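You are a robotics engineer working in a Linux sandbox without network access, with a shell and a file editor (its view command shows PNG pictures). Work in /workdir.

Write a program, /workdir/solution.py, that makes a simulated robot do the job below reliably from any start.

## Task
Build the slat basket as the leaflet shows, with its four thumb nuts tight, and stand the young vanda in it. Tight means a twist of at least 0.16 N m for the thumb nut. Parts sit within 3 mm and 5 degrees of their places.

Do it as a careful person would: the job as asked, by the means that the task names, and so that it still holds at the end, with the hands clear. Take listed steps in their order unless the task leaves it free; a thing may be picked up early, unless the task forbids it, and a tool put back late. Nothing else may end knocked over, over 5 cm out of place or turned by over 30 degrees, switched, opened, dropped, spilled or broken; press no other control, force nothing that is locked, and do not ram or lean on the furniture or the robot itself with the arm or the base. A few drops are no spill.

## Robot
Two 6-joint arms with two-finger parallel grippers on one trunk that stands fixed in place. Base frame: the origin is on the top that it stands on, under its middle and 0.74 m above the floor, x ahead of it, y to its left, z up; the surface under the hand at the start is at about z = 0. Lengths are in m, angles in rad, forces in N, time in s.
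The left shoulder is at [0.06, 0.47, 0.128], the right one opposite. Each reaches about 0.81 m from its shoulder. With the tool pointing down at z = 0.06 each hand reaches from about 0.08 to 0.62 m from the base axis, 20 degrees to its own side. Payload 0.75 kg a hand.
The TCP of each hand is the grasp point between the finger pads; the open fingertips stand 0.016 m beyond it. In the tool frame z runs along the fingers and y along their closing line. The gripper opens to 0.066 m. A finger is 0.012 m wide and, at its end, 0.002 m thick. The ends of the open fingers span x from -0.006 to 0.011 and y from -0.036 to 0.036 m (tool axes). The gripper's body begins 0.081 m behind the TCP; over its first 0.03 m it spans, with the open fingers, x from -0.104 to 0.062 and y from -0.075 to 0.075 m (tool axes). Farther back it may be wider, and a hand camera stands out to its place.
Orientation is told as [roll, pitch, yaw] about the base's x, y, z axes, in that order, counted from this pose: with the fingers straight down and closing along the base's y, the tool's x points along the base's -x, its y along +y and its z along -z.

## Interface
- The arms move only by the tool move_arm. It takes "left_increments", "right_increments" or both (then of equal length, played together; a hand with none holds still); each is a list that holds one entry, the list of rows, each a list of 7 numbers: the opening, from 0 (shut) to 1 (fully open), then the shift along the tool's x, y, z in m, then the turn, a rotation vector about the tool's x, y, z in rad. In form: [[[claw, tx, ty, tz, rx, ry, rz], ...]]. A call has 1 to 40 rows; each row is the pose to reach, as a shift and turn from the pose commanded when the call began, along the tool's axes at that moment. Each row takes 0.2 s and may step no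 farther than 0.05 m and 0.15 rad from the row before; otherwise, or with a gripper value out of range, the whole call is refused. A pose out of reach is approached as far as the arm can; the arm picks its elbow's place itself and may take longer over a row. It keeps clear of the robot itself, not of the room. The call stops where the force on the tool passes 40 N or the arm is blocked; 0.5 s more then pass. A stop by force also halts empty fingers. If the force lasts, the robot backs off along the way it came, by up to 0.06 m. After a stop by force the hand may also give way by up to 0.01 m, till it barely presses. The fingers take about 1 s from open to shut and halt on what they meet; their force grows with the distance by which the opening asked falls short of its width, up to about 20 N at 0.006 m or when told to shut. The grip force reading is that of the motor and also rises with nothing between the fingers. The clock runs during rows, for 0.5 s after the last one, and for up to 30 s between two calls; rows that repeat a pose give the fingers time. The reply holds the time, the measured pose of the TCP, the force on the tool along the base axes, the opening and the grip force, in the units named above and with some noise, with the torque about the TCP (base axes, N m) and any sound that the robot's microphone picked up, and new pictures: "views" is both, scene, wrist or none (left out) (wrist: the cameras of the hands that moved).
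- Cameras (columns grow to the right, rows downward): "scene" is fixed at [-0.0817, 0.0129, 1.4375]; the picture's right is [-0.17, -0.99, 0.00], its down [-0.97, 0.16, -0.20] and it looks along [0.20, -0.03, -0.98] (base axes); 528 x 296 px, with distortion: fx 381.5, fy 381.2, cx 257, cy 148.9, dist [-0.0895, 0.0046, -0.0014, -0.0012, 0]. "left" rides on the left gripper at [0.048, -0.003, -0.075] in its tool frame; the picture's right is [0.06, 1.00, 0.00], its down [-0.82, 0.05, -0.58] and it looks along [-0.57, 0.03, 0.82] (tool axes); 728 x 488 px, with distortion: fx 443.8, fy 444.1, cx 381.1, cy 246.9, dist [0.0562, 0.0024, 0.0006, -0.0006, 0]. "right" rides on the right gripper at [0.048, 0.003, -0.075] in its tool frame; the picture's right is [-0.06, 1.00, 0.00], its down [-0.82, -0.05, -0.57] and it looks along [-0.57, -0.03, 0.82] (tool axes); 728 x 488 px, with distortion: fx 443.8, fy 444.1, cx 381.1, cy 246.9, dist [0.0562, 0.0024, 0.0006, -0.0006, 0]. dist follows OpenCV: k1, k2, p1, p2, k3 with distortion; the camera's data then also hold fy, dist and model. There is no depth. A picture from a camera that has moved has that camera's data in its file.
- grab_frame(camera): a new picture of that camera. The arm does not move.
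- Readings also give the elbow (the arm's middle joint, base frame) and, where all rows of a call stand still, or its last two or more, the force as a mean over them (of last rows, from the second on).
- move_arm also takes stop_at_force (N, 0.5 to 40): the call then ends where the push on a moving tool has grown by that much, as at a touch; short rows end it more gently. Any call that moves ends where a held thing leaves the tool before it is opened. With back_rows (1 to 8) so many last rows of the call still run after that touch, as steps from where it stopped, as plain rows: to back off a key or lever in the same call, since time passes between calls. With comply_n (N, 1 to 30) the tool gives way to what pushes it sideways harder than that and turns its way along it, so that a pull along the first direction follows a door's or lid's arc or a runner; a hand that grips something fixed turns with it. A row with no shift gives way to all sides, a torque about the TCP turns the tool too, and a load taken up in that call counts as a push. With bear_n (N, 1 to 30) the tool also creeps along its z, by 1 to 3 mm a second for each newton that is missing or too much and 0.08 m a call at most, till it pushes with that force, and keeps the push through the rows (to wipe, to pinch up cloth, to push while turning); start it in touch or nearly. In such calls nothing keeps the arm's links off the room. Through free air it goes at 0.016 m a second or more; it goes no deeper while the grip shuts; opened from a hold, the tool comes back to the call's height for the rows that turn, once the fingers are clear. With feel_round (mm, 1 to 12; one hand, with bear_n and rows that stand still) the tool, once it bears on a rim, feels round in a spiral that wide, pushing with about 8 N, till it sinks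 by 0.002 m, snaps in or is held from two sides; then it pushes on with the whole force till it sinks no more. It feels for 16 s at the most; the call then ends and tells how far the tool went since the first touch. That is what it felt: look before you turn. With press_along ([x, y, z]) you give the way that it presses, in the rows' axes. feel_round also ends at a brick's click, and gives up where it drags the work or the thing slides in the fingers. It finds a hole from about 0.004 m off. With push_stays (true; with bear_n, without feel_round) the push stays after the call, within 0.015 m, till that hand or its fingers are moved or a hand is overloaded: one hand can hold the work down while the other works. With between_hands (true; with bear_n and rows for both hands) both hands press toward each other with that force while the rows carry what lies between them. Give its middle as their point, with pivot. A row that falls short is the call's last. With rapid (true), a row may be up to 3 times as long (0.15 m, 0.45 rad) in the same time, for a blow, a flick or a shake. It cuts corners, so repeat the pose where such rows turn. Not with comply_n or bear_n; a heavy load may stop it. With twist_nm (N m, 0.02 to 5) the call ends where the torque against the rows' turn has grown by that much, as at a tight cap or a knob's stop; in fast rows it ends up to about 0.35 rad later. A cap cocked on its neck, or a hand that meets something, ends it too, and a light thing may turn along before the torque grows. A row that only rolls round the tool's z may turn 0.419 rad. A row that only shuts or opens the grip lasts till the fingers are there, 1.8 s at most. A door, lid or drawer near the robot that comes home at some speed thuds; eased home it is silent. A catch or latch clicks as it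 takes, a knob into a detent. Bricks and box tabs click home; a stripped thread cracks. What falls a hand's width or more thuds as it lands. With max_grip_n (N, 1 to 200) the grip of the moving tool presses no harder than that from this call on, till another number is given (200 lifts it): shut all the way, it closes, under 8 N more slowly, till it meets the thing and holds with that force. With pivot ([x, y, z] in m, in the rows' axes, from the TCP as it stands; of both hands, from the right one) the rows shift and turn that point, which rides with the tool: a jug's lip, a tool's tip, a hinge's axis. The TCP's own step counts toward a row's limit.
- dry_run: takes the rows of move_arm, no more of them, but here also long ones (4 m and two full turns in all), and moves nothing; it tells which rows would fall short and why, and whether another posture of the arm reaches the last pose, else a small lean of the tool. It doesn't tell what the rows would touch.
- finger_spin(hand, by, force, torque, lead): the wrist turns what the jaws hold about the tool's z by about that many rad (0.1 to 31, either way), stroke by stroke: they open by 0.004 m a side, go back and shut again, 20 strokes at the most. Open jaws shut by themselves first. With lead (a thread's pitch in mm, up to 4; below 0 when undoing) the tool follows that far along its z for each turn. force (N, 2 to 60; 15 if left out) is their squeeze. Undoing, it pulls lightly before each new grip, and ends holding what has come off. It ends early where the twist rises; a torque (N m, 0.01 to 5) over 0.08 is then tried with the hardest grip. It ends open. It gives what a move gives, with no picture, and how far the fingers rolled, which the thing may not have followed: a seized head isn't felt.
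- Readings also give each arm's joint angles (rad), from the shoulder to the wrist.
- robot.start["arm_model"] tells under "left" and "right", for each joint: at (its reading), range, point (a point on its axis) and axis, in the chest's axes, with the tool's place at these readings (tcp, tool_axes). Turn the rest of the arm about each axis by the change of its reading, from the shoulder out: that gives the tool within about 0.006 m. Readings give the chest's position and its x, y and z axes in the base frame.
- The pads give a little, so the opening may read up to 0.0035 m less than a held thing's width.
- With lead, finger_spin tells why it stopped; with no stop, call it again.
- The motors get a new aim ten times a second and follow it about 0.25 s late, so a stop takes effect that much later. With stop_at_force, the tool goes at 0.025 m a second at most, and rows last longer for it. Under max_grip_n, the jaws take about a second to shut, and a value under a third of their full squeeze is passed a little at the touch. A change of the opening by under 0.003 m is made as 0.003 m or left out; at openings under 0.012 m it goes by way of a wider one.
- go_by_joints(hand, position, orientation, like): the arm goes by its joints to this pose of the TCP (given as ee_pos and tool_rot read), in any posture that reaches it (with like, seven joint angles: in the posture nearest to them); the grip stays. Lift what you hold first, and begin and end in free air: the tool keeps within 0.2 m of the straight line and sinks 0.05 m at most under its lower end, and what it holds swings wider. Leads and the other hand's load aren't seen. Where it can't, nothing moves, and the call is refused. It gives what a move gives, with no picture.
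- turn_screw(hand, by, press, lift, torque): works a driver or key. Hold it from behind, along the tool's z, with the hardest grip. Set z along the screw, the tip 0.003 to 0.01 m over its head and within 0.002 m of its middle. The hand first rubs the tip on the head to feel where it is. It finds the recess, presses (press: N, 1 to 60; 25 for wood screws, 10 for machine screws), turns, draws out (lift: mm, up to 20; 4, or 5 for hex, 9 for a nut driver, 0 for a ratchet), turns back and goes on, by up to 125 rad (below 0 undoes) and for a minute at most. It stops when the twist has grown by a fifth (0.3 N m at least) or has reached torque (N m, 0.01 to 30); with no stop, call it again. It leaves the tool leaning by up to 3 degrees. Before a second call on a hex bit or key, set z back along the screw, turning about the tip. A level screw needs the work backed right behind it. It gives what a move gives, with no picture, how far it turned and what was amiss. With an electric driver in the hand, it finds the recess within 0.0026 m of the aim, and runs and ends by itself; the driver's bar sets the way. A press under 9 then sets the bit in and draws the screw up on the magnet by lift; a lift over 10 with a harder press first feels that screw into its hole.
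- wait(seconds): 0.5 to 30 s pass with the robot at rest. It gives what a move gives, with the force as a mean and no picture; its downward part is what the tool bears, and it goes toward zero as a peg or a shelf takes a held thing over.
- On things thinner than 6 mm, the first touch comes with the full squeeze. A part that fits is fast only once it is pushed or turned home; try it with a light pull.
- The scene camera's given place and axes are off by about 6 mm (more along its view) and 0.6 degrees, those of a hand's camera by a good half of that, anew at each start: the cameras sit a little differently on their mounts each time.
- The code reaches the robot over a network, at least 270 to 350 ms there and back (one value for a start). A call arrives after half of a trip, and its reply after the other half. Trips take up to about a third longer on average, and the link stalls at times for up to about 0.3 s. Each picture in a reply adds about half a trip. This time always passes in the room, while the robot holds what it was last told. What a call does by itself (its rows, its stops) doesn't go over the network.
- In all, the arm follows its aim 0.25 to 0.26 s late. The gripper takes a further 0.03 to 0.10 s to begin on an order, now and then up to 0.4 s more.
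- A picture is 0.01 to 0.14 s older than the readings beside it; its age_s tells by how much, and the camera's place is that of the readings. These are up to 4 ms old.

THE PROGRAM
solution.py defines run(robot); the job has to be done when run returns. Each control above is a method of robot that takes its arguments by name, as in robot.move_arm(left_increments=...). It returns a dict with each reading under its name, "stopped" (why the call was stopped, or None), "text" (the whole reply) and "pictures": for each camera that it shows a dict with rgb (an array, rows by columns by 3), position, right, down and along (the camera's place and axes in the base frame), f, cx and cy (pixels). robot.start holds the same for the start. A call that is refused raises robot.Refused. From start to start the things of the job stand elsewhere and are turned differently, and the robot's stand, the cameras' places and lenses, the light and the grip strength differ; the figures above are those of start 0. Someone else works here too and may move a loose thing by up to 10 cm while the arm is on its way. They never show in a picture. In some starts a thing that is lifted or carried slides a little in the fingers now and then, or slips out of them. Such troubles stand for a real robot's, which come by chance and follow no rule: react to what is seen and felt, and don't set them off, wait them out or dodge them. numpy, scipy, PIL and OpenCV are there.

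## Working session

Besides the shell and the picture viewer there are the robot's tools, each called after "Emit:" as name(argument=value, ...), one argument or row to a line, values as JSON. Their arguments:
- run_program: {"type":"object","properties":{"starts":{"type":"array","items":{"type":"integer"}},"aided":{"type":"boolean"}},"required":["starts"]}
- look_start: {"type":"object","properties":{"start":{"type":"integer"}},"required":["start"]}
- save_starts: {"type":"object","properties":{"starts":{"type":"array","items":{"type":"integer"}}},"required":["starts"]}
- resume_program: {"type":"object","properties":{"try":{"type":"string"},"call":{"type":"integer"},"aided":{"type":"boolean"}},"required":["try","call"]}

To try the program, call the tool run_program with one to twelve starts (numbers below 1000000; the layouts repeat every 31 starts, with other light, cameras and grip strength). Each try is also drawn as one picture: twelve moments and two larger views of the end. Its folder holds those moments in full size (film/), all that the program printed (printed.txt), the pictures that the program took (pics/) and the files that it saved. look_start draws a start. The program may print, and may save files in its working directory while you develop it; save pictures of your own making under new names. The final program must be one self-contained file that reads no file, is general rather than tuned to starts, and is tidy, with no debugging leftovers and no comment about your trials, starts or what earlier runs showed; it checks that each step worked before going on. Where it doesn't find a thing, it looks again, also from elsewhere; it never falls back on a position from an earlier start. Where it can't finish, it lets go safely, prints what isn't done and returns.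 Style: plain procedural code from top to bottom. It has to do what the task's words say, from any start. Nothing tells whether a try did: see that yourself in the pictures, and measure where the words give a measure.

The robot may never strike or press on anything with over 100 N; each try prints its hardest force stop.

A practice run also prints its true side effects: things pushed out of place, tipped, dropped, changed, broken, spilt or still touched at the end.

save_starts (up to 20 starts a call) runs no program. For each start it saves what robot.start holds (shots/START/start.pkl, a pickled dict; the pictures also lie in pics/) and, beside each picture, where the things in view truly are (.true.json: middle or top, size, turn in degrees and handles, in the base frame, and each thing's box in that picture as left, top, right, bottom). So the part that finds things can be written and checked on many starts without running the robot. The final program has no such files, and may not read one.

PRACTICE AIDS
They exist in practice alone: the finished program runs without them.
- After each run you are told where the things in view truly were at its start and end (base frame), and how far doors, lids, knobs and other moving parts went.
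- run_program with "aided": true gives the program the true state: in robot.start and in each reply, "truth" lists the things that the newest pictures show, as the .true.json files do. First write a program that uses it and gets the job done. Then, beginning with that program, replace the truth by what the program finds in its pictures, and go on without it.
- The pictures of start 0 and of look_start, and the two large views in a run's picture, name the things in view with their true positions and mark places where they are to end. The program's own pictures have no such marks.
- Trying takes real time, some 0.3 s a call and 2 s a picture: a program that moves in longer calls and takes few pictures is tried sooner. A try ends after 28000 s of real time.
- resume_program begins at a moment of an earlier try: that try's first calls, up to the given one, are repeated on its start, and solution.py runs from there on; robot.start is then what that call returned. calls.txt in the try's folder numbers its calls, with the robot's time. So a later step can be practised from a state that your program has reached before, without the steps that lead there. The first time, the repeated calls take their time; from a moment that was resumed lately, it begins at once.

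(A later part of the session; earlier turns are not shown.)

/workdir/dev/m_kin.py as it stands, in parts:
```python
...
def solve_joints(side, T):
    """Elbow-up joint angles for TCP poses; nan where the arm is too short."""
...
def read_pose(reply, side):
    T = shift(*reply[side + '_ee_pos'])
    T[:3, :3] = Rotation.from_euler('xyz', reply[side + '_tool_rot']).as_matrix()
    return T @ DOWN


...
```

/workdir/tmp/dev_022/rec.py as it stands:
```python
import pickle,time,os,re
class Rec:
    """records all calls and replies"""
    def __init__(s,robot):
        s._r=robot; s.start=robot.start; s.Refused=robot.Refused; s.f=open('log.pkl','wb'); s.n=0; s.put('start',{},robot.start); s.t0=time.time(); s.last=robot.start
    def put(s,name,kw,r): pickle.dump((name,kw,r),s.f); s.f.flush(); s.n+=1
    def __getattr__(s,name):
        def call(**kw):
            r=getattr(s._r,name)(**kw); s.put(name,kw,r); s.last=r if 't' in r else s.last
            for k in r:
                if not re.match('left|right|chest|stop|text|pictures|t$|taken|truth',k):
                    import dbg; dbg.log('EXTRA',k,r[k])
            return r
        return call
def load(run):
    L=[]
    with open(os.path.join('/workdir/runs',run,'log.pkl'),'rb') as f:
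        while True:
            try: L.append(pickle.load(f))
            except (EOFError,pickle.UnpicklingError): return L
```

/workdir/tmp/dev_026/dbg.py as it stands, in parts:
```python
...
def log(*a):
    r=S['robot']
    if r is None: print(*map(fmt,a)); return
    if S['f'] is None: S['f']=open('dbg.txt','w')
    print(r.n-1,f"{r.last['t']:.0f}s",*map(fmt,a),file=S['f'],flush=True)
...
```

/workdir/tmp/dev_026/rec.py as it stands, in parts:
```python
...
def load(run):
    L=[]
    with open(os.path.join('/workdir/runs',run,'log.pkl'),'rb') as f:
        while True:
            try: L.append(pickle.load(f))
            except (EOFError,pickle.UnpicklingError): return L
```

```bash
cd /workdir; awk '$1>=325 && $1<=425' runs/026_start33/dbg.txt | cut -c1-200 | head -130; head -3 runs/026_start33/dbg.txt
```

```text
325 877s     change [ 0.  -0.   0.   9.2  7.6  0. ] got [ 0.1 -1.4  2.9  7.3  8.1 -1.1]
325 877s   aim [-0.6  0.3] [ 0.  -0.5]
326 878s     change [ 0.   0.   0.   1.5 -2.8  0. ] got [ 0.1  3.2 -5.9  4.   4.7  0.6]
326 878s   aim [0.1 0.8] [-0.1 -0.7]
327 880s     change [ 0.   0.   0.  -2.8 -2.8  0. ] got [  0.   -0.2   7.5  -7.1 -13.3   1.1]
327 880s   aim [-0.1 -1.4] [-0.1 -0. ]
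328 881s     change [ 0.  -0.   0.   4.3  4.5  0. ] got [-0.2  1.   2.7  2.7  3.1 -2. ]
328 881s   aim [-0.4 -0.1] [-0.1 -0.3]
329 883s   sink 12.14 got 5.89 lead [ -0.2 -11.1  -0.3   1.4  -1.4   1.9] [-0.6  0.4  2.6]
330 884s   sink 6.77 got 0.23 lead [-0.  -4.3 -6.9  0.2  4.   2.1] [ 1.9 -1.8  4.2]
331 886s   sink 4.57 got 6.07 lead [-0.6 -8.   2.2  1.6 -3.9  1.6] [-7.8 11.1  1.4]
332 887s held 44 0.93 [-0.1  0.1  0.3 -2.8  0.6  0. ] 1
332 887s basket fit 174 0.90 [ 0.4 -0.1 -1.6 -0.9 -8.7  5.7]
332 887s engage -5.39 [0.5 0.7] [-8.1  9.9  0.9]
333 889s press plan right -0.65 1526 spot [-60.  -25.   83.5] axis [ 0.3  0.  -0.9] gap 35.44
338 907s lowered [0.9 0.4 1.1]
339 909s pressed lever [   0.  -478.2 -318.1  -48.8  -29.7    0. ] cmd [ 0.  26.6 17.7 15.8 16.4  0. ] got [-0.6  0.4  1.9  1.  -0.1  3.2] F [0.2 1.8 5.4] [ 0.7  2.6 19.1] tip [-0.1 -0.6 -0.8]
340 911s   centre [-0.1  1.8 -1.4] 0.95 nut [ 60.1  61.  105.4]
342 920s strokes 1.97 w 20.40 F [ 1.4  3.3 20.1]
343 923s   centre [-1.4  1.3  0.1] 0.91 nut [ 59.6  60.7 104.9]
344 931s strokes 5.59 w 20.50 F [ 0.5  3.1 19.1]
345 933s   centre [-0.4  2.6  1. ] 0.93 nut [ 58.7  61.5 103.7]
346 941s strokes 4.06 w 20.40 F [-0.5  2.8 20.6]
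347 944s   centre [-0.3  1.4  8.1] 0.94 nut [ 59.2  59.8 103.7]
349 947s   centre [-0.4  1.7 -3.4] 0.95 nut [ 58.9  60.3 103.6]
351 950s   centre [0.2 1.  2.7] 0.94 nut [ 59.1  60.1 103.6]
353 959s STOPPED stopped in row 29 (left hand): the held thing left the tool; the commanded pose is now the measured one M [11.  0.  3.] lead [ -3.7 -21.3  -3.7  -4.7   4.3   2.3] []
354 960s strokes -0.31 w 13.00 F [-0.4  0.9  1. ]
355 963s NO NUT None
356 965s basket followed [-3.3 -0.2] -1.28
363 984s basket fit 1088 0.75 [-10.2   3.   -1.1  -1.   -4.  155.9]
363 984s verify 49 1.00 [-0.2  0.7  3.8 -0.4 -0.9 -0. ] base [330.9 -20.3 145.3]
364 990s basket fit 1220 0.67 [-0.8 -0.1 -1.1  1.3 -2.9  0.2]
364 990s verify 64 0.94 [ 0.7  0.9  3.8 -0.7  0.4  0. ] base [330.3 -20.5 145.4]
364 990s NUT False [0.7 0.9 3.8]
368 1003s lowered [-0.5  0.1  0.7]
368 1003s press plan right -0.72 1360 spot [-41. -60. 100.] axis [ 0.1  0.1 -1. ] gap 37.96
372 1018s lowered [0.3 1.1 1.6]
373 1020s pressed lever [   0.  -460.5 -331.3    6.7  -46.5    0. ] cmd [ 0.  30.7 22.1 -4.5 24.7  0. ] got [-0.1  2.1 -0.2 -4.5  9.2  3. ] F [-0.7  0.2  5.1] [ 2.1  2.7 18.8] tip [-0.3 -2.1 -1.3]
374 1022s   centre [0.  1.  0.8] 0.94 nut [ 59.7  58.9 104.2]
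375 1030s strokes 5.70 w 20.50 F [ 1.9  3.5 21.4]
376 1033s   centre [0.6 3.3 1.3] 0.98 nut [ 56.9  60.8 102.5]
378 1043s strokes 5.44 w 13.00 F [ 0.5  2.2 22.3]
379 1045s NO NUT 0.09
380 1047s basket followed [-3.5  0.7] 0.03
386 1061s basket fit 972 0.75 [ -7.9   2.9  -0.7   3.   -3.3 120.1]
386 1061s verify 40 0.95 [-0.1  0.3  2.8 -0.1 -0.4 -0. ] base [318.5 -18.3 265.8]
387 1066s basket fit 1139 0.61 [-0.8 -0.2  0.2  1.7 -1.8 -2.2]
388 1073s basket fit 1239 0.70 [-0.8 -0.4 -0.6  0.3 -5.   0.2]
388 1073s verify 64 0.83 [-0.   0.1  2.2 -0.1 -0.  -0. ] base [317.9 -18.7 265.8]
388 1073s NUT False [-0.   0.1  2.2]
393 1091s lowered [-1.  -0.5 -1.5]
393 1091s press plan right -0.72 1451 spot [-41. -60. 100.] axis [ 0.2 -0.  -1. ] gap 38.04
397 1106s lowered [-0.5  0.5  1.3]
398 1108s pressed lever [   0.  -446.4 -314.1  -26.5  -27.6    0. ] cmd [ 0.  34.7 24.4  9.8 21.7  0. ] got [-1.8  1.7  0.4  0.1  4.8  3.4] F [0.7 1.3 6.7] [ 0.3  1.9 21.8] tip [ 0.2 -1.5 -1. ]
399 1110s   centre [ 0.8 -2.  -6. ] 0.92 nut [ 59.6  58.7 103.3]
401 1112s   centre [ 0.9 -2.  -5.2] 0.89 nut [ 59.   58.3 103.7]
403 1115s   centre [ 1.1 -2.  -4.6] 0.92 nut [ 58.5  57.6 104.5]
405 1118s   centre [ 1.3 -1.9 -4.6] 0.92 nut [ 57.   58.2 105.6]
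407 1120s   centre [ 1.4 -2.  -4.6] 0.90 nut [ 56.5  57.3 107.1]
408 1122s STOPPED stopped in row 2 (left hand): the held thing left the tool; the commanded pose is now the measured one M [16. 11.  2.] lead [  1.8 -30.6 -12.3  -0.1   6.7  -1.2] []
410 1124s   centre [-0.4  4.9 13. ] 1.00 nut [ 56.4  61.7 101.7]
413 1136s strokes 6.73 w 21.90 F [0.5 0.6 0.5]
414 1138s   centre [-1.7 -0.   0.6] 0.95 nut [ 57.3  60.9 101.6]
415 1146s strokes 4.52 w 20.90 F [0.5 0.4 0.9]
416 1149s   centre [-1.6 -1.1  1. ] 0.90 nut [ 58.3  60.4 100.8]
418 1153s stroke False 6.00 [-1.3  0.5] w 20.40 F [-0.4  0.9  1.1]
419 1155s   centre [-2.2  0.3  1. ] 0.91 nut [ 57.2  61.5 100.7]
422 1160s stroke False 6.00 [-1.9  3.7] w 20.50 F [1.9 1.3 1.3]
423 1163s   centre [0.2 2.8 0.9] 0.93 nut [ 56.   63.8 100.3]
425 1167s stroke False 6.00 [ 5.2 34.5] w 20.60 F [-0.4  0.9  1.4]
5 9s leaflet [190.   3.] base [352. -19.]
6 13s base look left 1086 0.93
7 20s base look left 1002 0.84
```

```bash
cd /workdir; cat dev/rec.py | head -80; cat > tmp/n1.py <<'E'
import sys; sys.path.insert(0,'dev')
import rec, numpy as np
from m_kin import *
np.set_printoptions(precision=1,suppress=True,linewidth=200)
L=rec.load(sys.argv[1]); a,b=int(sys.argv[2]),int(sys.argv[3]); side=sys.argv[4]
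for k in range(a,b):
    e=L[k]
    r=e['reply'] if isinstance(e,dict) and 'reply' in e else e
    print(k, type(e), list(e.keys())[:6] if isinstance(e,dict) else len(e))
    break
E
python3 tmp/n1.py 026_start33 340 345 left
```

```text
import pickle,time,os,re
LIMIT=[6000]
class Rec:
    """records all calls and replies"""
    def __init__(s,robot):
        s._r=robot; s.start=robot.start; s.Refused=robot.Refused; s.f=open('log.pkl','wb'); s.n=0; s.put('start',{},robot.start); s.t0=time.time(); s.last=robot.start
    def put(s,name,kw,r): pickle.dump((name,kw,r),s.f); s.f.flush(); s.n+=1
    def __getattr__(s,name):
        def call(**kw):
            if time.time()-s.t0>LIMIT[0]: raise RuntimeError('real time limit')
            r=getattr(s._r,name)(**kw); s.put(name,kw,r); s.last=r if 't' in r else s.last
            for k in r:
                if not re.match('left|right|chest|stop|text|pictures|t$|taken|truth',k):
                    import dbg; dbg.log('EXTRA',k,r[k])
            return r
        return call
def load(run):
    L=[]
    with open(os.path.join('/workdir/runs',run,'log.pkl'),'rb') as f:
        while True:
            try: L.append(pickle.load(f))
            except (EOFError,pickle.UnpicklingError): return L
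340 <class 'tuple'> 3
```

```bash
cd /workdir; cat > tmp/n1.py <<'E'
import sys,pickle,os; sys.path.insert(0,'dev')
import numpy as np
from m_kin import *
np.set_printoptions(precision=1,suppress=True,linewidth=220)
def light(run):
    p=f'/workdir/runs/{run}/light.pkl'
    if os.path.exists(p): return pickle.load(open(p,'rb'))
    L=[]
    with open(f'/workdir/runs/{run}/log.pkl','rb') as f:
        while True:
            try: n,kw,r=pickle.load(f)
            except (EOFError,pickle.UnpicklingError): break
            r=dict(r); r['pics']=list(r.pop('pictures',{})); L.append((n,kw,r))
    pickle.dump(L,open(p,'wb')); return L
if __name__=='__main__':
  L=light(sys.argv[1]); a,b=int(sys.argv[2]),int(sys.argv[3]); side=sys.argv[4]
  for k in range(a,b):
    n,kw,r=L[k]
    T=read_pose(r,side); q=solve_joints(side,T)
    inc=kw.get(side+'_increments')
    print(k,n[:4],'rows',len(inc[0]) if inc else '-', 't',r['t'],'p',T[:3,3]*1000,'q',q*1000,'w',round(r[side+'_grip_width']*1000,1),'g',r[side+'_gripper_force'],'F',np.array(r[side+'_force']),'M',np.array(r[side+'_moment'])*100,r['pics'])
E
python3 tmp/n1.py 026_start33 331 412 left
```

```text
331 move rows 3 t 885.7 p [408.7  37.1 124. ] q [-900.8  808.6  656.7   22.5 1679.4 -921.5] w 20.5 g 26.8 F [-7.8 11.1  1.4] M [-33. -20.  -3.] []
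332 move rows 1 t 886.8 p [408.7  37.1 124. ] q [-900.8  808.6  656.7   22.5 1679.4 -921.5] w 20.5 g 26.7 F [-8.1  9.9  0.9] M [-27. -16.  -1.] ['left']
333 move rows 3 t 888.9 p [408.8  37.1 124. ] q [-901.1  811.4  651.5   23.8 1683.4 -921.6] w 20.5 g 27.2 F [  8.8 -10.6   4.8] M [-3. -2.  2.] []
334 move rows - t 897.2 p [408.6  37.3 124. ] q [-900.1  808.7  656.4   20.9 1680.8 -921. ] w 20.5 g 26.6 F [ 5.2 -7.2  2.5] M [1. 3. 4.] []
335 move rows - t 902.1 p [408.6  37.3 124. ] q [-900.1  808.7  656.4   20.9 1680.8 -921. ] w 20.5 g 27.5 F [ 10.2 -12.6   8.2] M [24. 17.  0.] []
336 move rows - t 903.6 p [408.6  37.3 124. ] q [-900.2  804.6  664.1   21.3 1674.4 -919.2] w 20.5 g 26.8 F [ 10.4 -12.6   6.8] M [27. 11.  0.] []
337 move rows - t 905.5 p [408.6  37.3 124. ] q [-900.2  804.6  664.1   21.3 1674.4 -919.2] w 20.5 g 27.0 F [  8.9 -10.7   6.3] M [26. 14. -1.] []
338 move rows - t 907.2 p [408.6  37.3 124. ] q [-900.2  804.6  664.1   21.3 1674.4 -919.2] w 20.5 g 27.1 F [  7.8 -10.2   5.5] M [28. 14. -3.] []
339 move rows - t 909.1 p [408.5  37.3 123.9] q [-900.4  804.1  665.4   21.3 1673.6 -919.3] w 20.5 g 26.8 F [ 7.3 -8.6  4.9] M [25.  7.  0.] []
340 move rows 3 t 911.2 p [408.7  37.1 122.8] q [ -900.1   808.5   660.8    20.8  1676.  -1746. ] w 28.5 g 0.1 F [ 5.8 -7.9  2.2] M [ 9.  3. -1.] ['left']
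341 move rows 2 t 912.8 p [408.4  37.1 123. ] q [ -899.9   806.8   663.2    18.8  1674.8 -1745.9] w 28.5 g 0.1 F [  7.9 -11.1   1.7] M [17.  0.  0.] []
342 move rows 29 t 920.4 p [406.7  36.1 124.6] q [-902.7  803.6  664.    17.  1675.7  -96. ] w 20.4 g 26.8 F [ 7.5 -9.7  2.1] M [9. 2. 0.] []
343 move rows 5 t 923.3 p [406.8  36.2 123.8] q [ -904.    802.9   668.     21.1  1672.4 -1744.8] w 29.4 g 0.1 F [ 2.1 -2.  -0.1] M [-16. -11.  -3.] ['left']
344 move rows 29 t 931.3 p [405.9  36.1 123.2] q [-904.5  803.6  668.6   18.7 1674.3  -99.6] w 20.5 g 25.3 F [  9.7 -13.4   6.5] M [22. 21.  4.] []
345 move rows 5 t 933.4 p [407.6  36.9 123.5] q [ -901.3   801.8   671.     19.2  1670.1 -1742.4] w 28.5 g 0.0 F [ 10.9 -13.5   3.9] M [10. 17. -1.] ['left']
346 move rows 29 t 941.3 p [406.2  35.5 127.3] q [-904.   798.1  665.2   16.6 1674.   -97.3] w 20.4 g 26.6 F [ 10.4 -14.4   8.6] M [29. 12.  3.] []
347 move rows 5 t 944.3 p [407.2  36.1 130.6] q [ -903.    797.1   655.9    19.8  1680.9 -1745.7] w 29.4 g 0.1 F [ 3.2 -5.   2. ] M [15.  9. -2.] ['left']
348 move rows 2 t 945.8 p [407.4  36.  120.9] q [ -902.5   807.1   669.7    18.8  1668.2 -1750.7] w 29.4 g 0.0 F [-1.5  1.2  1.8] M [2. 3. 1.] []
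349 move rows 1 t 946.9 p [407.2  36.3 119. ] q [ -902.2   807.5   675.3    18.2  1665.1 -1750.6] w 29.4 g 0.1 F [-5.2  5.   0.8] M [-6. -9.  3.] ['left']
350 move rows 2 t 948.4 p [407.2  36.8 125. ] q [ -901.7   809.    652.5    18.3  1686.4 -1749.7] w 29.4 g 0.2 F [-7.8  9.4 -3.1] M [ -3. -16.   2.] []
351 move rows 1 t 949.5 p [407.3  36.8 125.1] q [ -901.5   809.5   651.2    18.3  1687.2 -1749.5] w 29.4 g 0.0 F [-4.4  5.3 -0.8] M [  3. -10.   1.] ['left']
352 move rows 2 t 951.0 p [407.2  37.1 119.1] q [ -901.7   812.    666.6    19.1  1675.5 -1749.9] w 29.4 g 0.0 F [ 2.8 -3.5  3.7] M [20.  5.  2.] []
353 move rows 29 t 959.1 p [410.7  38.3 113.2] q [-897.3  824.2  663.7   24.6 1671.   -93.9] w 12.9 g 0.1 F [-1.4  1.6 -0.8] M [11.  0.  3.] []
354 go_b rows - t 960.3 p [410.6  38.7 109.4] q [-897.   822.3  680.    24.3 1658.6  -93.8] w 13.0 g 0.2 F [ 10.8 -14.6   3.8] M [23.  5.  2.] []
355 move rows 5 t 962.7 p [424.6  51.6 107.7] q [ -865.9   825.5   680.     33.3  1662.7 -1729.7] w 28.8 g 0.1 F [ 3.1  2.9 -2.4] M [-20.  -5. -10.] ['left']
356 move rows 3 t 964.9 p [409.6  39.  108.3] q [-897.4  826.2  676.5   22.6 1665.7 -927.6] w 28.9 g 0.0 F [ 10.1 -12.    3.7] M [23.  3.  3.] []
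357 move rows - t 966.4 p [409.9  39.1 107.5] q [-896.5  824.3  682.7   21.5 1659.8 -925.9] w 28.9 g 0.1 F [ 2.7 -4.  -0.7] M [  3. -10.   1.] []
358 move rows - t 968.7 p [409.8  39.1 107.8] q [-896.6  824.   682.2   21.5 1660.5 -926. ] w 28.9 g 0.0 F [ 2.7 -4.5 -1.5] M [-2. -6.  6.] []
359 move rows 2 t 970.0 p [409.8  39.1 108. ] q [-896.6  824.1  681.4   21.5 1661.3 -926. ] w 28.9 g 0.0 F [ 4.1 -3.3 -1.4] M [  2. -11.   2.] []
360 move rows 5 t 971.8 p [408.4  40.5 137.6] q [-896.8  842.1  548.1   21.4 1779.4 -925.7] w 28.9 g 0.1 F [-12.8  15.9  -5.1] M [-14. -19.   3.] []
361 move rows - t 976.4 p [408.6  40.2 137.8] q [-896.9  845.8  540.4   21.4 1783.4 -925.7] w 28.9 g 0.2 F [-10.3  12.5  -3.9] M [ -9. -14.   2.] []
362 move rows - t 981.1 p [408.7  40.  137.7] q [-897.   847.8  537.1   21.4 1784.8 -925.7] w 28.9 g 0.1 F [-6.6  9.6 -1.7] M [ -7. -11.   3.] []
363 move rows 8 t 983.5 p [309.9   8.  190.8] q [-1046.7   708.4   617.3   -77.4  1847.4  -790.8] w 65.9 g 0.1 F [-7.6 14.1 -6.3] M [ -6. -18.   5.] ['left']
364 move rows 24 t 989.8 p [377.9  55.6 194.1] q [-1017.8   684.1   673.    277.   1823.5  1334.3] w 65.9 g 0.1 F [-9.1 15.5 -7. ] M [-13. -16.  -5.] ['left']
365 move rows 29 t 998.1 p [386.5  45.  149.3] q [ -920.5   663.4   836.4    12.8  1616.8 -1081.6] w 32.9 g 0.0 F [ 1.  -0.9  3.5] M [22.  5. -1.] []
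366 move rows 2 t 999.4 p [385.1  44.5 146.5] q [ -920.5   666.4   840.3     5.7  1615.9 -1075.1] w 32.9 g 0.0 F [-0.1  0.   2.7] M [-10. -17.   2.] []
367 move rows 6 t 1001.4 p [384.6  47.3 125.6] q [ -919.9   668.5   906.3    10.7  1565.6 -1079. ] w 32.9 g 0.2 F [ 11.6 -15.3   3.7] M [ 9. 20. -1.] []
368 move rows 3 t 1003.0 p [384.7  46.6 122.8] q [ -920.5   667.3   917.8    10.6  1550.8 -1079.7] w 32.9 g 0.1 F [ 5.  -7.   1.1] M [ 8. 18. -2.] []
369 move rows - t 1012.2 p [384.8  46.7 123.5] q [ -920.6   664.4   920.5    11.4  1548.3 -1079.8] w 32.9 g 0.0 F [ 3.3 -4.9  0.2] M [ 5. 12. -1.] []
370 move rows - t 1014.1 p [384.8  46.7 123.7] q [ -920.6   664.4   919.9    11.4  1548.9 -1079.8] w 32.9 g 0.1 F [ 2.2 -3.6 -0.8] M [3. 9. 0.] []
371 move rows - t 1016.4 p [384.9  46.8 123.9] q [ -921.    663.4   921.1    13.2  1547.8 -1080.2] w 32.9 g 0.0 F [ 3.2 -4.1 -0.6] M [2. 6. 0.] []
372 move rows - t 1018.2 p [384.9  47.  124. ] q [ -920.8   662.6   922.1    13.2  1547.6 -1080. ] w 32.9 g 0.1 F [ 2.6 -3.1  0. ] M [ 2.  5. -1.] []
373 move rows - t 1020.1 p [384.9  47.  124.2] q [ -920.6   661.7   923.     12.7  1546.7 -1081.8] w 32.9 g 0.0 F [ 2.1 -3.5  0.1] M [ 2.  4. -3.] []
374 move rows 3 t 1021.6 p [385.2  45.9 123.8] q [ -920.5   662.8   922.5    10.3  1541.9 -1904.7] w 28.9 g 0.1 F [  9.5 -11.3   3. ] M [14.  9. -2.] ['left']
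375 move rows 29 t 1030.2 p [382.5  44.7 123.2] q [-923.7  660.6  928.3    4.5 1539.4 -256.8] w 20.5 g 26.8 F [  5.8 -10.3   3.5] M [10. 28.  5.] []
376 move rows 5 t 1033.2 p [384.4  46.5 122.6] q [ -921.1   660.3   930.8    10.6  1538.2 -1902.3] w 28.5 g 0.0 F [ 3.6 -4.3 -0.2] M [-11.  -9.  -2.] ['left']
377 move rows 2 t 1034.7 p [381.4  48.6 122.2] q [ -920.5   660.6   931.7     3.4  1554.8 -1910.6] w 28.5 g 0.0 F [ 0.  -0.2 -2.6] M [ -3. -13.   0.] []
378 move rows 29 t 1042.8 p [390.6  55.2 122. ] q [-901.3  657.9  937.1    9.2 1547.  -259.6] w 13.0 g 0.0 F [ 3.4  0.3 -2.2] M [-12.  -9.   2.] []
379 move rows 5 t 1044.9 p [393.6  58.2 122.6] q [ -894.2   658.8   933.4    11.4  1553.1 -1890.4] w 29.3 g 0.8 F [11.2 -7.9  3.7] M [ 14.  19. -15.] ['left']
380 move rows 3 t 1046.8 p [383.   50.8 122.5] q [ -915.8   654.9   940.7     4.1  1549.5 -1083.9] w 29.0 g 0.0 F [-4.9  5.4 -3.3] M [-10. -19.   4.] []
381 move rows - t 1048.2 p [382.9  50.9 123. ] q [ -915.9   654.1   940.4     4.1  1550.6 -1080. ] w 29.0 g 0.1 F [-5.5  6.9 -3.8] M [-10. -16.   0.] []
382 move rows - t 1050.5 p [383.1  50.4 123.6] q [ -916.2   656.6   934.      4.1  1554.4 -1080.2] w 29.0 g 0.0 F [-4.4  6.3 -3.3] M [-14. -13.  -1.] []
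383 move rows 2 t 1051.8 p [383.1  50.3 123.9] q [ -916.1   656.1   933.9     3.6  1554.2 -1080.2] w 29.0 g 0.1 F [-4.3  5.1 -2.5] M [-11. -14.   3.] []
384 move rows 5 t 1053.7 p [382.7  50.9 153.6] q [ -916.3   654.1   838.3     4.5  1649.1 -1083. ] w 29.0 g 0.1 F [-8.3  9.3 -3.4] M [-8. -8. -1.] []
385 move rows - t 1058.2 p [383.   50.8 153.7] q [ -916.    655.6   835.3     4.5  1650.5 -1082.6] w 29.0 g 0.1 F [-5.8  7.  -2.5] M [ 0. -7. -3.] []
386 move rows 9 t 1060.8 p [315.2  10.4 217.8] q [-953.9  648.6  659.7 -301.3 1801.5 -962.9] w 66.0 g 0.1 F [-9.6 13.5 -6.8] M [21.  3.  2.] ['left']
387 move rows 21 t 1066.5 p [426.4 114.1 185.8] q [-716.1  664.4  720.7 -145.7 1838.4 1203.7] w 66.0 g 0.0 F [-4.9  3.9 -1.4] M [-20. -13.   0.] ['left']
388 move rows 20 t 1072.7 p [382.5  72.8 316.5] q [-891.   400.8  744.5    5.6 1657.  2693.4] w 66.0 g 0.1 F [ 11.  -13.4   9.2] M [ 9. 20.  1.] ['left']
389 move rows 19 t 1081.3 p [378.7  56.9 231.1] q [-917.5  484.5  878.5   10.  1598.7  738.5] w 33.0 g 0.1 F [-2.3  3.7 -0.6] M [-15.  -9.  -3.] []
390 move rows 20 t 1086.2 p [364.5  54.  145.6] q [ -944.    570.9  1009.8    13.2  1544.5 -1225.2] w 33.0 g 0.0 F [-0.4  2.8  1.3] M [-19.  -5.  -5.] []
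391 move rows 2 t 1087.5 p [363.2  53.4 144.1] q [ -944.    572.9  1011.2     5.9  1544.6 -1218. ] w 33.0 g 0.2 F [-1.1  1.1  2.2] M [15. -4.  2.] []
392 move rows 6 t 1089.7 p [364.5  53.8 130.1] q [ -943.7   578.   1049.2    11.7  1502.7 -1223.4] w 33.0 g 0.1 F [ 2.5 -2.   4.4] M [10. 20. -1.] []
393 move rows 4 t 1091.4 p [363.2  53.4 119.1] q [ -944.    581.4  1080.2     6.1  1470.4 -1223.6] w 33.0 g 0.2 F [ 1.3 -1.1  2.8] M [15. -1.  3.] []
394 move rows - t 1100.4 p [363.3  54.1 117.4] q [ -942.9   583.6  1082.      5.6  1470.8 -1224.4] w 33.0 g 0.0 F [-0.8  0.4  2. ] M [12.  0.  2.] []
395 move rows - t 1102.1 p [363.3  54.1 117.2] q [ -942.9   583.7  1082.5     5.6  1470.2 -1224.4] w 33.0 g 0.0 F [-0.7  0.8  0.7] M [10.  2. -1.] []
396 move rows - t 1104.0 p [363.3  54.2 116.9] q [ -942.7   583.5  1083.9     5.6  1469.  -1224.3] w 33.0 g 0.1 F [-1.2  1.5  1.9] M [ 9.  0. -2.] []
397 move rows - t 1105.7 p [363.3  54.2 116.8] q [ -942.1   584.9  1081.8     4.   1471.3 -1223.5] w 33.0 g 0.1 F [-1.7  0.2  1.5] M [ 7. -2. -1.] []
398 move rows - t 1107.6 p [363.4  54.3 116.6] q [ -941.9   584.9  1082.5     4.   1470.6 -1223.3] w 33.0 g 0.1 F [-0.8  1.5  0.9] M [ 5. -1.  0.] []
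399 move rows 3 t 1109.7 p [362.4  55.1 116.2] q [ -943.5   585.2  1083.2     6.4  1475.9 -1986.1] w 31.9 g 15.7 F [ 2.3 -0.6  4.3] M [ 16.  23. -62.] ['left']
400 move rows 2 t 1111.2 p [362.2  54.7 117. ] q [ -944.5   584.3  1082.3     7.2  1476.1 -1989.2] w 31.9 g 15.9 F [ 6.6 -7.4 -3.3] M [-12.  -5. -59.] []
401 move rows 1 t 1112.3 p [361.9  54.6 117.4] q [ -945.1   583.7  1081.9     7.2  1477.1 -1991.8] w 31.9 g 16.0 F [ 6.1 -7.4 -2.8] M [-13.  -7. -58.] ['left']
402 move rows 2 t 1113.9 p [361.9  54.1 118.6] q [ -945.7   578.5  1086.7     7.4  1469.7 -1991.4] w 31.8 g 15.9 F [  7.6 -11.5  -4.7] M [  9.  13. -52.] []
403 move rows 1 t 1115.0 p [361.7  54.  118.8] q [ -946.2   578.3  1086.4     7.4  1470.3 -1991.9] w 31.7 g 15.2 F [  8.1 -10.1  -5.2] M [  8.  10. -52.] ['left']
404 move rows 2 t 1116.5 p [360.4  54.5 119.6] q [ -947.4   576.5  1086.8     6.6  1475.7 -1993. ] w 31.3 g 14.6 F [ 3.8 -6.  -6.1] M [  9.  14. -59.] []
405 move rows 1 t 1117.5 p [360.3  54.3 119.9] q [ -947.9   576.1  1086.6     7.1  1475.5 -1995.6] w 31.3 g 14.0 F [ 5.2 -9.  -4.2] M [ 25.  18. -54.] ['left']
406 move rows 2 t 1119.0 p [360.1  53.7 121.1] q [ -948.3   572.   1089.6     5.5  1470.4 -1997.8] w 31.2 g 14.3 F [  9.7 -14.4  -4.6] M [ 28.  14. -54.] []
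407 move rows 1 t 1120.1 p [360.   53.6 121.4] q [ -948.6   572.   1088.6     5.5  1471.4 -1998.1] w 31.2 g 14.0 F [  8.5 -13.8  -3.9] M [ 24.  13. -53.] ['left']
408 move rows 2 t 1122.1 p [363.2  53.8 133.7] q [ -943.6   548.2  1088.5     6.1  1462.9 -2052.4] w 29.1 g 0.1 F [ 3.8 -4.4  2.4] M [16. 11.  2.] []
409 go_b rows - t 1123.2 p [363.2  53.9 133.7] q [ -943.4   547.8  1089.1     6.1  1462.7 -2052.3] w 29.1 g 0.1 F [-4.   2.8 -2.1] M [-12. -12.   1.] []
410 move rows 1 t 1124.3 p [363.2  53.8 133.8] q [ -943.6   548.2  1088.3     6.1  1463.3 -2052.4] w 29.1 g 0.1 F [-2.4  3.1 -2.1] M [-14.  -8.   1.] ['left']
411 move rows 2 t 1125.8 p [360.5  55.5 122.5] q [ -943.7   569.9  1088.4     0.5  1477.9 -2051.8] w 29.1 g 0.0 F [-5.8  8.2 -1.4] M [ -3. -15.   0.] []
```

```bash
cd /workdir; cat > tmp/n2.py <<'E'
import sys; sys.path.insert(0,'tmp')
from n1 import *
L=light(sys.argv[1]); a,b=int(sys.argv[2]),int(sys.argv[3]); side=sys.argv[4]
for k in range(a,b):
    n,kw,r=L[k]
    T=read_pose(r,side); q=solve_joints(side,T)
    inc=kw.get(side+'_increments')
    print(k,n[:4],len(inc[0]) if inc else '-','z',round(T[2,3]*1000,1),'q',q*1000,'A',np.array(r[side+'_joint angles'])[[0,1,3,4,5,6]]*1000, np.array(inc[0][-1][1:])*1000 if inc else '')
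print(L[b-1][2]['text'])
E
python3 tmp/n2.py 026_start33 325 354 left
```

```text
325 move 2 z 138.5 q [-900.8  782.5  656.6   18.2 1680.  -921.5] A [ 901.  785.  653.  -17. 1682.  920.] [ -0.8   4.2  -0.  -20.9  -4.1  -1.6]
326 move 2 z 138.5 q [-900.7  785.7  650.7   22.3 1684.7 -920.9] A [ 901.  785.  653.  -21. 1684.  920.] [-1.4 -1.3 -0.   6.5 -6.8 -0.2]
327 move 2 z 136.4 q [-900.7  785.5  658.2   15.1 1671.4 -919.8] A [ 901.  785.  658.  -14. 1672.  920.] [ 1.2 -1.6 -0.   8.   5.9  0.9]
328 move 2 z 135.0 q [-900.8  786.5  660.9   17.8 1674.5 -921.7] A [ 901.  785.  661.  -17. 1674.  920.] [ -0.4   3.1  -0.  -15.4  -2.1  -1.1]
329 move 5 z 129.6 q [-901.2  797.2  659.2   22.7 1676.9 -921.8] A [ 901.  794.  663.  -23. 1676.  920.] [  0.4  -0.   12.2 -17.5  13.3   0.5]
330 move 3 z 127.4 q [-901.4  797.6  665.8   23.9 1671.5 -922. ] A [ 901.  798.  665.  -23. 1672.  920.] [ 0.1 -0.   4.  -5.8  4.4  0.2]
331 move 3 z 124.0 q [-900.8  808.6  656.7   22.5 1679.4 -921.5] A [ 901.  808.  656.  -21. 1679.  920.] [ 0.1 -0.   4.  -5.8  4.4  0.2]
332 move 1 z 124.0 q [-900.8  808.6  656.7   22.5 1679.4 -921.5] A [ 901.  808.  656.  -21. 1679.  920.] [ 0.  0.  0. -0. -0.  0.]
333 move 3 z 124.0 q [-901.1  811.4  651.5   23.8 1683.4 -921.6] A [ 901.  812.  651.  -21. 1684.  920.] [ 0.5 -0.2 -7.3 12.8 -4.4 -4.7]
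334 move - z 124.0 q [-900.1  808.7  656.4   20.9 1680.8 -921. ] A [ 901.  810.  654.  -21. 1682.  920.] 
335 move - z 124.0 q [-900.1  808.7  656.4   20.9 1680.8 -921. ] A [ 901.  808.  660.  -21. 1679.  920.] 
336 move - z 124.0 q [-900.2  804.6  664.1   21.3 1674.4 -919.2] A [ 901.  806.  660.  -21. 1677.  918.] 
337 move - z 124.0 q [-900.2  804.6  664.1   21.3 1674.4 -919.2] A [ 901.  806.  661.  -21. 1677.  918.] 
338 move - z 124.0 q [-900.2  804.6  664.1   21.3 1674.4 -919.2] A [ 901.  806.  661.  -19. 1676.  918.] 
339 move - z 123.9 q [-900.4  804.1  665.4   21.3 1673.6 -919.3] A [ 901.  806.  663.  -19. 1676.  918.] 
340 move 3 z 122.8 q [ -900.1   808.5   660.8    20.8  1676.  -1746. ] A [ 901.  806.  665.  -19. 1674. 1745.] [  -0.     0.     0.    -0.    -0.  -827.2]
341 move 2 z 123.0 q [ -899.9   806.8   663.2    18.8  1674.8 -1745.9] A [ 901.  806.  663.  -19. 1676. 1745.] [-0.1 -0.  -5.6  9.9  1.8 -0.2]
342 move 29 z 124.6 q [-902.7  803.6  664.    17.  1675.7  -96. ] A [ 904.  805.  661.  -17. 1677.   96.] [  -0.   -0.    0.   -0.    0. 1660.]
343 move 5 z 123.8 q [ -904.    802.9   668.     21.1  1672.4 -1744.8] A [ 904.  805.  667.  -19. 1674. 1744.] [    0.     0.     0.    -0.    -0. -1660.]
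344 move 29 z 123.2 q [-904.5  803.6  668.6   18.7 1674.3  -99.6] A [ 904.  805.  667.  -19. 1676.   99.] [  -0.   -0.    0.   -0.    0. 1660.]
345 move 5 z 123.5 q [ -901.3   801.8   671.     19.2  1670.1 -1742.4] A [ 902.  803.  668.  -19. 1672. 1742.] [    0.     0.     0.    -0.    -0. -1660.]
346 move 29 z 127.3 q [-904.   798.1  665.2   16.6 1674.   -97.3] A [ 904.  799.  663.  -17. 1677.   96.] [  -0.   -0.    0.   -0.    0. 1660.]
347 move 5 z 130.6 q [ -903.    797.1   655.9    19.8  1680.9 -1745.7] A [ 902.  798.  654.  -17. 1682. 1745.] [    0.     0.     0.    -0.    -0. -1660.]
348 move 2 z 120.9 q [ -902.5   807.1   669.7    18.8  1668.2 -1750.7] A [ 902.  806.  670.  -17. 1669. 1751.] [  0.2   0.4  15.  -26.5  -4.9   0.5]
349 move 1 z 119.0 q [ -902.2   807.5   675.3    18.2  1665.1 -1750.6] A [ 902.  810.  672.  -17. 1669. 1751.] [ 0.  0.  0. -0.  0. -0.]
350 move 2 z 125.0 q [ -901.7   809.    652.5    18.3  1686.4 -1749.7] A [ 902.  810.  651.  -17. 1688. 1749.] [ -0.2   0.  -11.7  20.6   3.8  -0.4]
351 move 1 z 125.1 q [ -901.5   809.5   651.2    18.3  1687.2 -1749.5] A [ 902.  810.  651.  -17. 1688. 1749.] [ 0.  0. -0. -0.  0. -0.]
352 move 2 z 119.1 q [ -901.7   812.    666.6    19.1  1675.5 -1749.9] A [ 902.  812.  668.  -17. 1674. 1749.] [  0.2   0.2  11.2 -19.9  -3.7   0.4]
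353 move 29 z 113.2 q [-897.3  824.2  663.7   24.6 1671.   -93.9] A [ 897.  826.  660.  -24. 1674.   93.] [  -0.    0.    0.   -0.   -0. 1660.]
t: 959.1
left_ee_pos: [0.4107, 0.0383, 0.1132]
left_tool_rot: [0.026, 0.015, -0.801]
left_force: [-1.4, 1.6, -0.8]
left_moment: [0.11, 0.0, 0.03]
left_grip_width: 0.0129
left_gripper_force: 0.1
left_joint angles: [0.897, 0.826, 0.0, 0.66, -0.024, 1.674, 0.093]
left_elbow: [0.2231, 0.2659, 0.288]
right_ee_pos: [0.2783, -0.0476, 0.0954]
right_tool_rot: [0.054, 0.284, -2.746]
right_force: [-1.1, 0.1, 2.7]
right_moment: [0.23, 0.0, 0.08]
right_grip_width: 0.0
right_gripper_force: 21.2
right_joint angles: [1.194, 0.353, 0.0, 1.566, -0.276, 1.075, -2.224]
right_elbow: [0.1189, -0.3219, 0.3891]
left joints allow a turn about the tool's z of: [3.142, -2.967]
chest position: [0.0001, -0.0001, 0.128]
chest axes: [[1.0, 0.0, 0.0001], [0.0, 1.0, 0.0], [-0.0001, 0.0, 1.0]]
stopped in row 29 (left hand): the held thing left the tool; the commanded pose is now the measured one
```

```bash
cd /workdir; python3 tmp/n1.py 026_start33 350 360 right; python3 tmp/n1.py 026_start33 406 412 right; python3 tmp/n1.py 026_start33 429 435 right; echo; python3 tmp/n1.py 026_start34 292 298 left;  python3 tmp/n1.py 026_start34 688 693 left; python3 tmp/n1.py 026_start34 707 712 right
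```

```text
350 move rows - t 948.4 p [282.1 -49.1  94.7] q [ 1185.3   353.7  1566.8  -274.3  1072.3 -2222.6] w 0.0 g 21.0 F [ 0.1  1.  20.9] M [ -1. -13.   3.] []
351 move rows - t 949.5 p [282.1 -49.2  94.7] q [ 1185.2   353.4  1567.2  -274.4  1072.1 -2222.7] w 0.0 g 20.2 F [ 0.7  2.6 20.2] M [  1. -16.   4.] ['left']
352 move rows - t 951.0 p [282.1 -49.2  94.7] q [ 1185.2   353.4  1567.2  -274.4  1072.1 -2222.7] w 0.0 g 20.7 F [-0.3  1.8 21.6] M [  2. -15.   5.] []
353 move rows - t 959.1 p [278.3 -47.6  95.4] q [ 1193.9   353.2  1564.6  -273.6  1077.8 -2223. ] w 0.0 g 21.2 F [-1.1  0.1  2.7] M [23.  0.  8.] []
354 go_b rows - t 960.3 p [278.4 -47.6  95.6] q [ 1194.4   352.4  1565.6  -275.5  1076.5 -2221.6] w 0.0 g 20.7 F [-0.4  0.9  1. ] M [10.  0.  1.] []
355 move rows - t 962.7 p [278.1 -47.5  95.8] q [ 1194.9   351.8  1565.8  -275.3  1076.5 -2223.2] w 0.0 g 21.0 F [-1.4 -1.9  1.4] M [16. -6.  7.] ['left']
356 move rows - t 964.9 p [277.9 -47.3  95.9] q [ 1195.5   352.1  1565.   -275.3  1077.1 -2222.8] w 0.0 g 20.7 F [-1.1 -3.2 -0.5] M [ 2. -4. -2.] []
357 move rows 3 t 966.4 p [277.5 -42.2 109.8] q [ 1202.5   328.9  1557.8  -283.   1069.5 -2224.1] w 0.0 g 20.8 F [ 1.1  1.  -5.5] M [ 4. 13. -6.] []
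358 move rows 7 t 968.7 p [276.2 -37.7 169.7] q [ 1211.2   259.4  1466.1  -276.9  1169.8 -2263.7] w 0.0 g 20.6 F [ 0.2  0.5 -5.9] M [ 20. -12.  10.] []
359 move rows - t 970.0 p [275.9 -37.4 170.3] q [ 1212.2   258.9  1465.   -277.3  1170.5 -2262.1] w 0.0 g 20.3 F [ 0.3  0.9 -4.5] M [ 16. -12.   7.] []
406 move rows - t 1119.0 p [294.9 -96.3 111.9] q [1068.5  253.6 1639.1 -144.  1136.1 2572.4] w 0.0 g 20.4 F [ 0.2 -0.6 27.4] M [ 29. -13.  12.] []
407 move rows - t 1120.1 p [295.1 -96.5 111.9] q [1067.9  253.4 1639.3 -144.  1136.1 2572.9] w 0.0 g 20.0 F [ 0.3 -0.4 26.5] M [ 23. -15.   7.] ['left']
408 move rows - t 1122.1 p [294.1 -93.9 113.4] q [1073.8  250.8 1639.  -147.1 1128.6 2579. ] w 0.0 g 20.5 F [0.  2.3 3.3] M [-17.   5.  -2.] []
409 go_b rows - t 1123.2 p [294.1 -93.8 113.6] q [1073.9  250.9 1638.2 -147.1 1129.3 2579. ] w 0.0 g 20.7 F [0.  0.2 2.6] M [-3. -7.  0.] []
410 move rows - t 1124.3 p [294.1 -93.8 113.7] q [1073.9  250.8 1638.  -147.1 1129.6 2579. ] w 0.0 g 20.6 F [-0.7 -0.1  1.3] M [ 5. -3.  1.] ['left']
411 move rows - t 1125.8 p [294.1 -93.8 113.7] q [1073.9  250.8 1638.  -147.1 1129.6 2579. ] w 0.0 g 20.4 F [0.1 0.7 1.2] M [ 0. -8.  2.] []
429 move rows - t 1173.5 p [293.2 -93.1 114. ] q [1076.   250.  1638.1 -146.  1128.8 2579.8] w 0.0 g 20.9 F [0.1 1.4 2. ] M [-2. -5.  2.] []
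430 move rows - t 1174.8 p [293.1 -93.  114.1] q [1076.3  250.  1637.7 -146.  1129.2 2580.1] w 0.0 g 20.6 F [-1.1  1.2  2.1] M [ 0. -6.  9.] []
431 move rows - t 1176.9 p [293.6 -93.5 113.9] q [1074.   250.3 1637.7 -144.  1129.7 2578. ] w 0.0 g 21.2 F [-0.1  1.2 -0.1] M [ 4. -3. -1.] []
432 move rows 3 t 1178.4 p [298.3 -86.1 136.1] q [1077.9  221.6 1609.8 -157.5 1126.8 2582.5] w 0.0 g 20.1 F [ 0.4  0.7 -4.3] M [ 5.  5. -2.] []
433 move rows 7 t 1180.6 p [300.2 -81.5 208.4] q [1081.5  144.9 1485.4 -156.5 1237.9 2555.7] w 0.0 g 20.3 F [ 0.7  1.3 -5.4] M [20. -6. -2.] []
434 go_b rows - t 1181.7 p [300.4 -84.4 193.4] q [1077.9  169.1 1495.4 -155.5 1248.2 2564.5] w 0.0 g 20.1 F [1.4 0.7 2.8] M [9. 5. 2.] []

292 move rows - t 763.6 p [298.2 362.8 333.9] q [-370.3 -157.9 1401.6  -78.5 2072.8 -406.1] w 66.0 g 0.0 F [ 4.2 -1.5  2.1] M [-9. -9. -1.] []
293 move rows - t 765.3 p [298.1 362.9 334. ] q [-370.  -158.3 1401.6  -78.6 2073.1 -406.9] w 66.0 g 0.1 F [ 3.8 -1.8  2. ] M [-10.  -8.   3.] []
294 move rows - t 768.2 p [297.6 362.7 334. ] q [-371.3 -159.6 1402.9  -78.8 2073.  -408.2] w 66.0 g 0.1 F [-0.6  0.5  0.1] M [ 1. 10.  0.] ['right']
295 go_b rows - t 769.4 p [297.6 362.7 334.1] q [-371.3 -159.5 1402.5  -78.9 2073.3 -408.2] w 66.0 g 0.1 F [1.5 0.2 0.9] M [ 0. 10. -1.] []
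296 move rows - t 772.4 p [297.6 362.7 334.1] q [-371.8 -160.6 1403.4  -78.1 2071.7 -408.3] w 66.0 g 0.1 F [ 0.8 -0.3  1.1] M [ 4.  4. -3.] ['right']
297 move rows - t 777.9 p [297.6 362.7 334.2] q [-372.  -160.4 1402.8  -77.7 2072.2 -406.5] w 66.0 g 0.0 F [1.1 1.1 1.9] M [1. 8. 2.] ['right']
688 move rows - t 1805.7 p [294.5 362.7 334.8] q [-374.7 -172.3 1412.5  -80.1 2069.2 -407.4] w 66.0 g 0.1 F [ 1.   0.1 -0.3] M [ -3. -11.  -1.] []
689 move rows - t 1807.9 p [294.5 362.7 334.8] q [-374.7 -172.3 1412.5  -80.1 2069.2 -407.4] w 66.0 g 0.1 F [ 1.  -0.1 -1.4] M [  1. -11.   5.] []
690 move rows - t 1810.4 p [294.4 362.8 334.9] q [-374.5 -172.6 1412.5  -80.1 2069.5 -407.2] w 66.0 g 0.0 F [ 2.5 -1.4  4.1] M [16. 20.  0.] []
691 go_b rows - t 1811.5 p [294.4 362.7 334.8] q [-374.8 -172.6 1412.8  -80.2 2069.2 -407.6] w 66.0 g 0.0 F [ 2.5 -0.9  2.3] M [14. 15. -3.] []
692 move rows - t 1813.1 p [294.4 362.7 334.7] q [-374.8 -172.7 1413.3  -80.1 2068.8 -407.5] w 66.0 g 0.0 F [2.5 0.4 1.9] M [10. 13.  0.] []
707 move rows - t 1861.6 p [ 294.3 -362.   331.3] q [ 375.5 -166.1 1420.6   83.1 2071.   410.7] w 65.6 g 0.1 F [2.2 1.1 0.8] M [ 6. -2.  3.] []
708 move rows - t 1863.9 p [ 294.2 -362.1  331.3] q [ 375.3 -166.6 1421.    83.1 2071.   410.4] w 65.6 g 0.1 F [2.3 0.6 1.4] M [ 0. -7. -2.] []
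709 move rows - t 1866.4 p [ 294.1 -362.1  331.4] q [ 375.3 -166.8 1420.9   83.3 2071.3  411.6] w 65.6 g 0.1 F [ 1.2  1.2 -0.4] M [ 0. 10.  2.] []
710 go_b rows - t 1867.4 p [ 294.1 -362.1  331.4] q [ 375.5 -166.7 1420.8   83.  2071.4  409.7] w 65.6 g 0.1 F [-0.2 -0.8  0.4] M [-5. 10.  4.] []
711 move rows - t 1869.0 p [ 294.1 -362.1  331.4] q [ 375.5 -166.7 1420.8   83.  2071.4  409.7] w 65.6 g 0.0 F [0.5 0.4 0. ] M [1. 9. 1.] []
```

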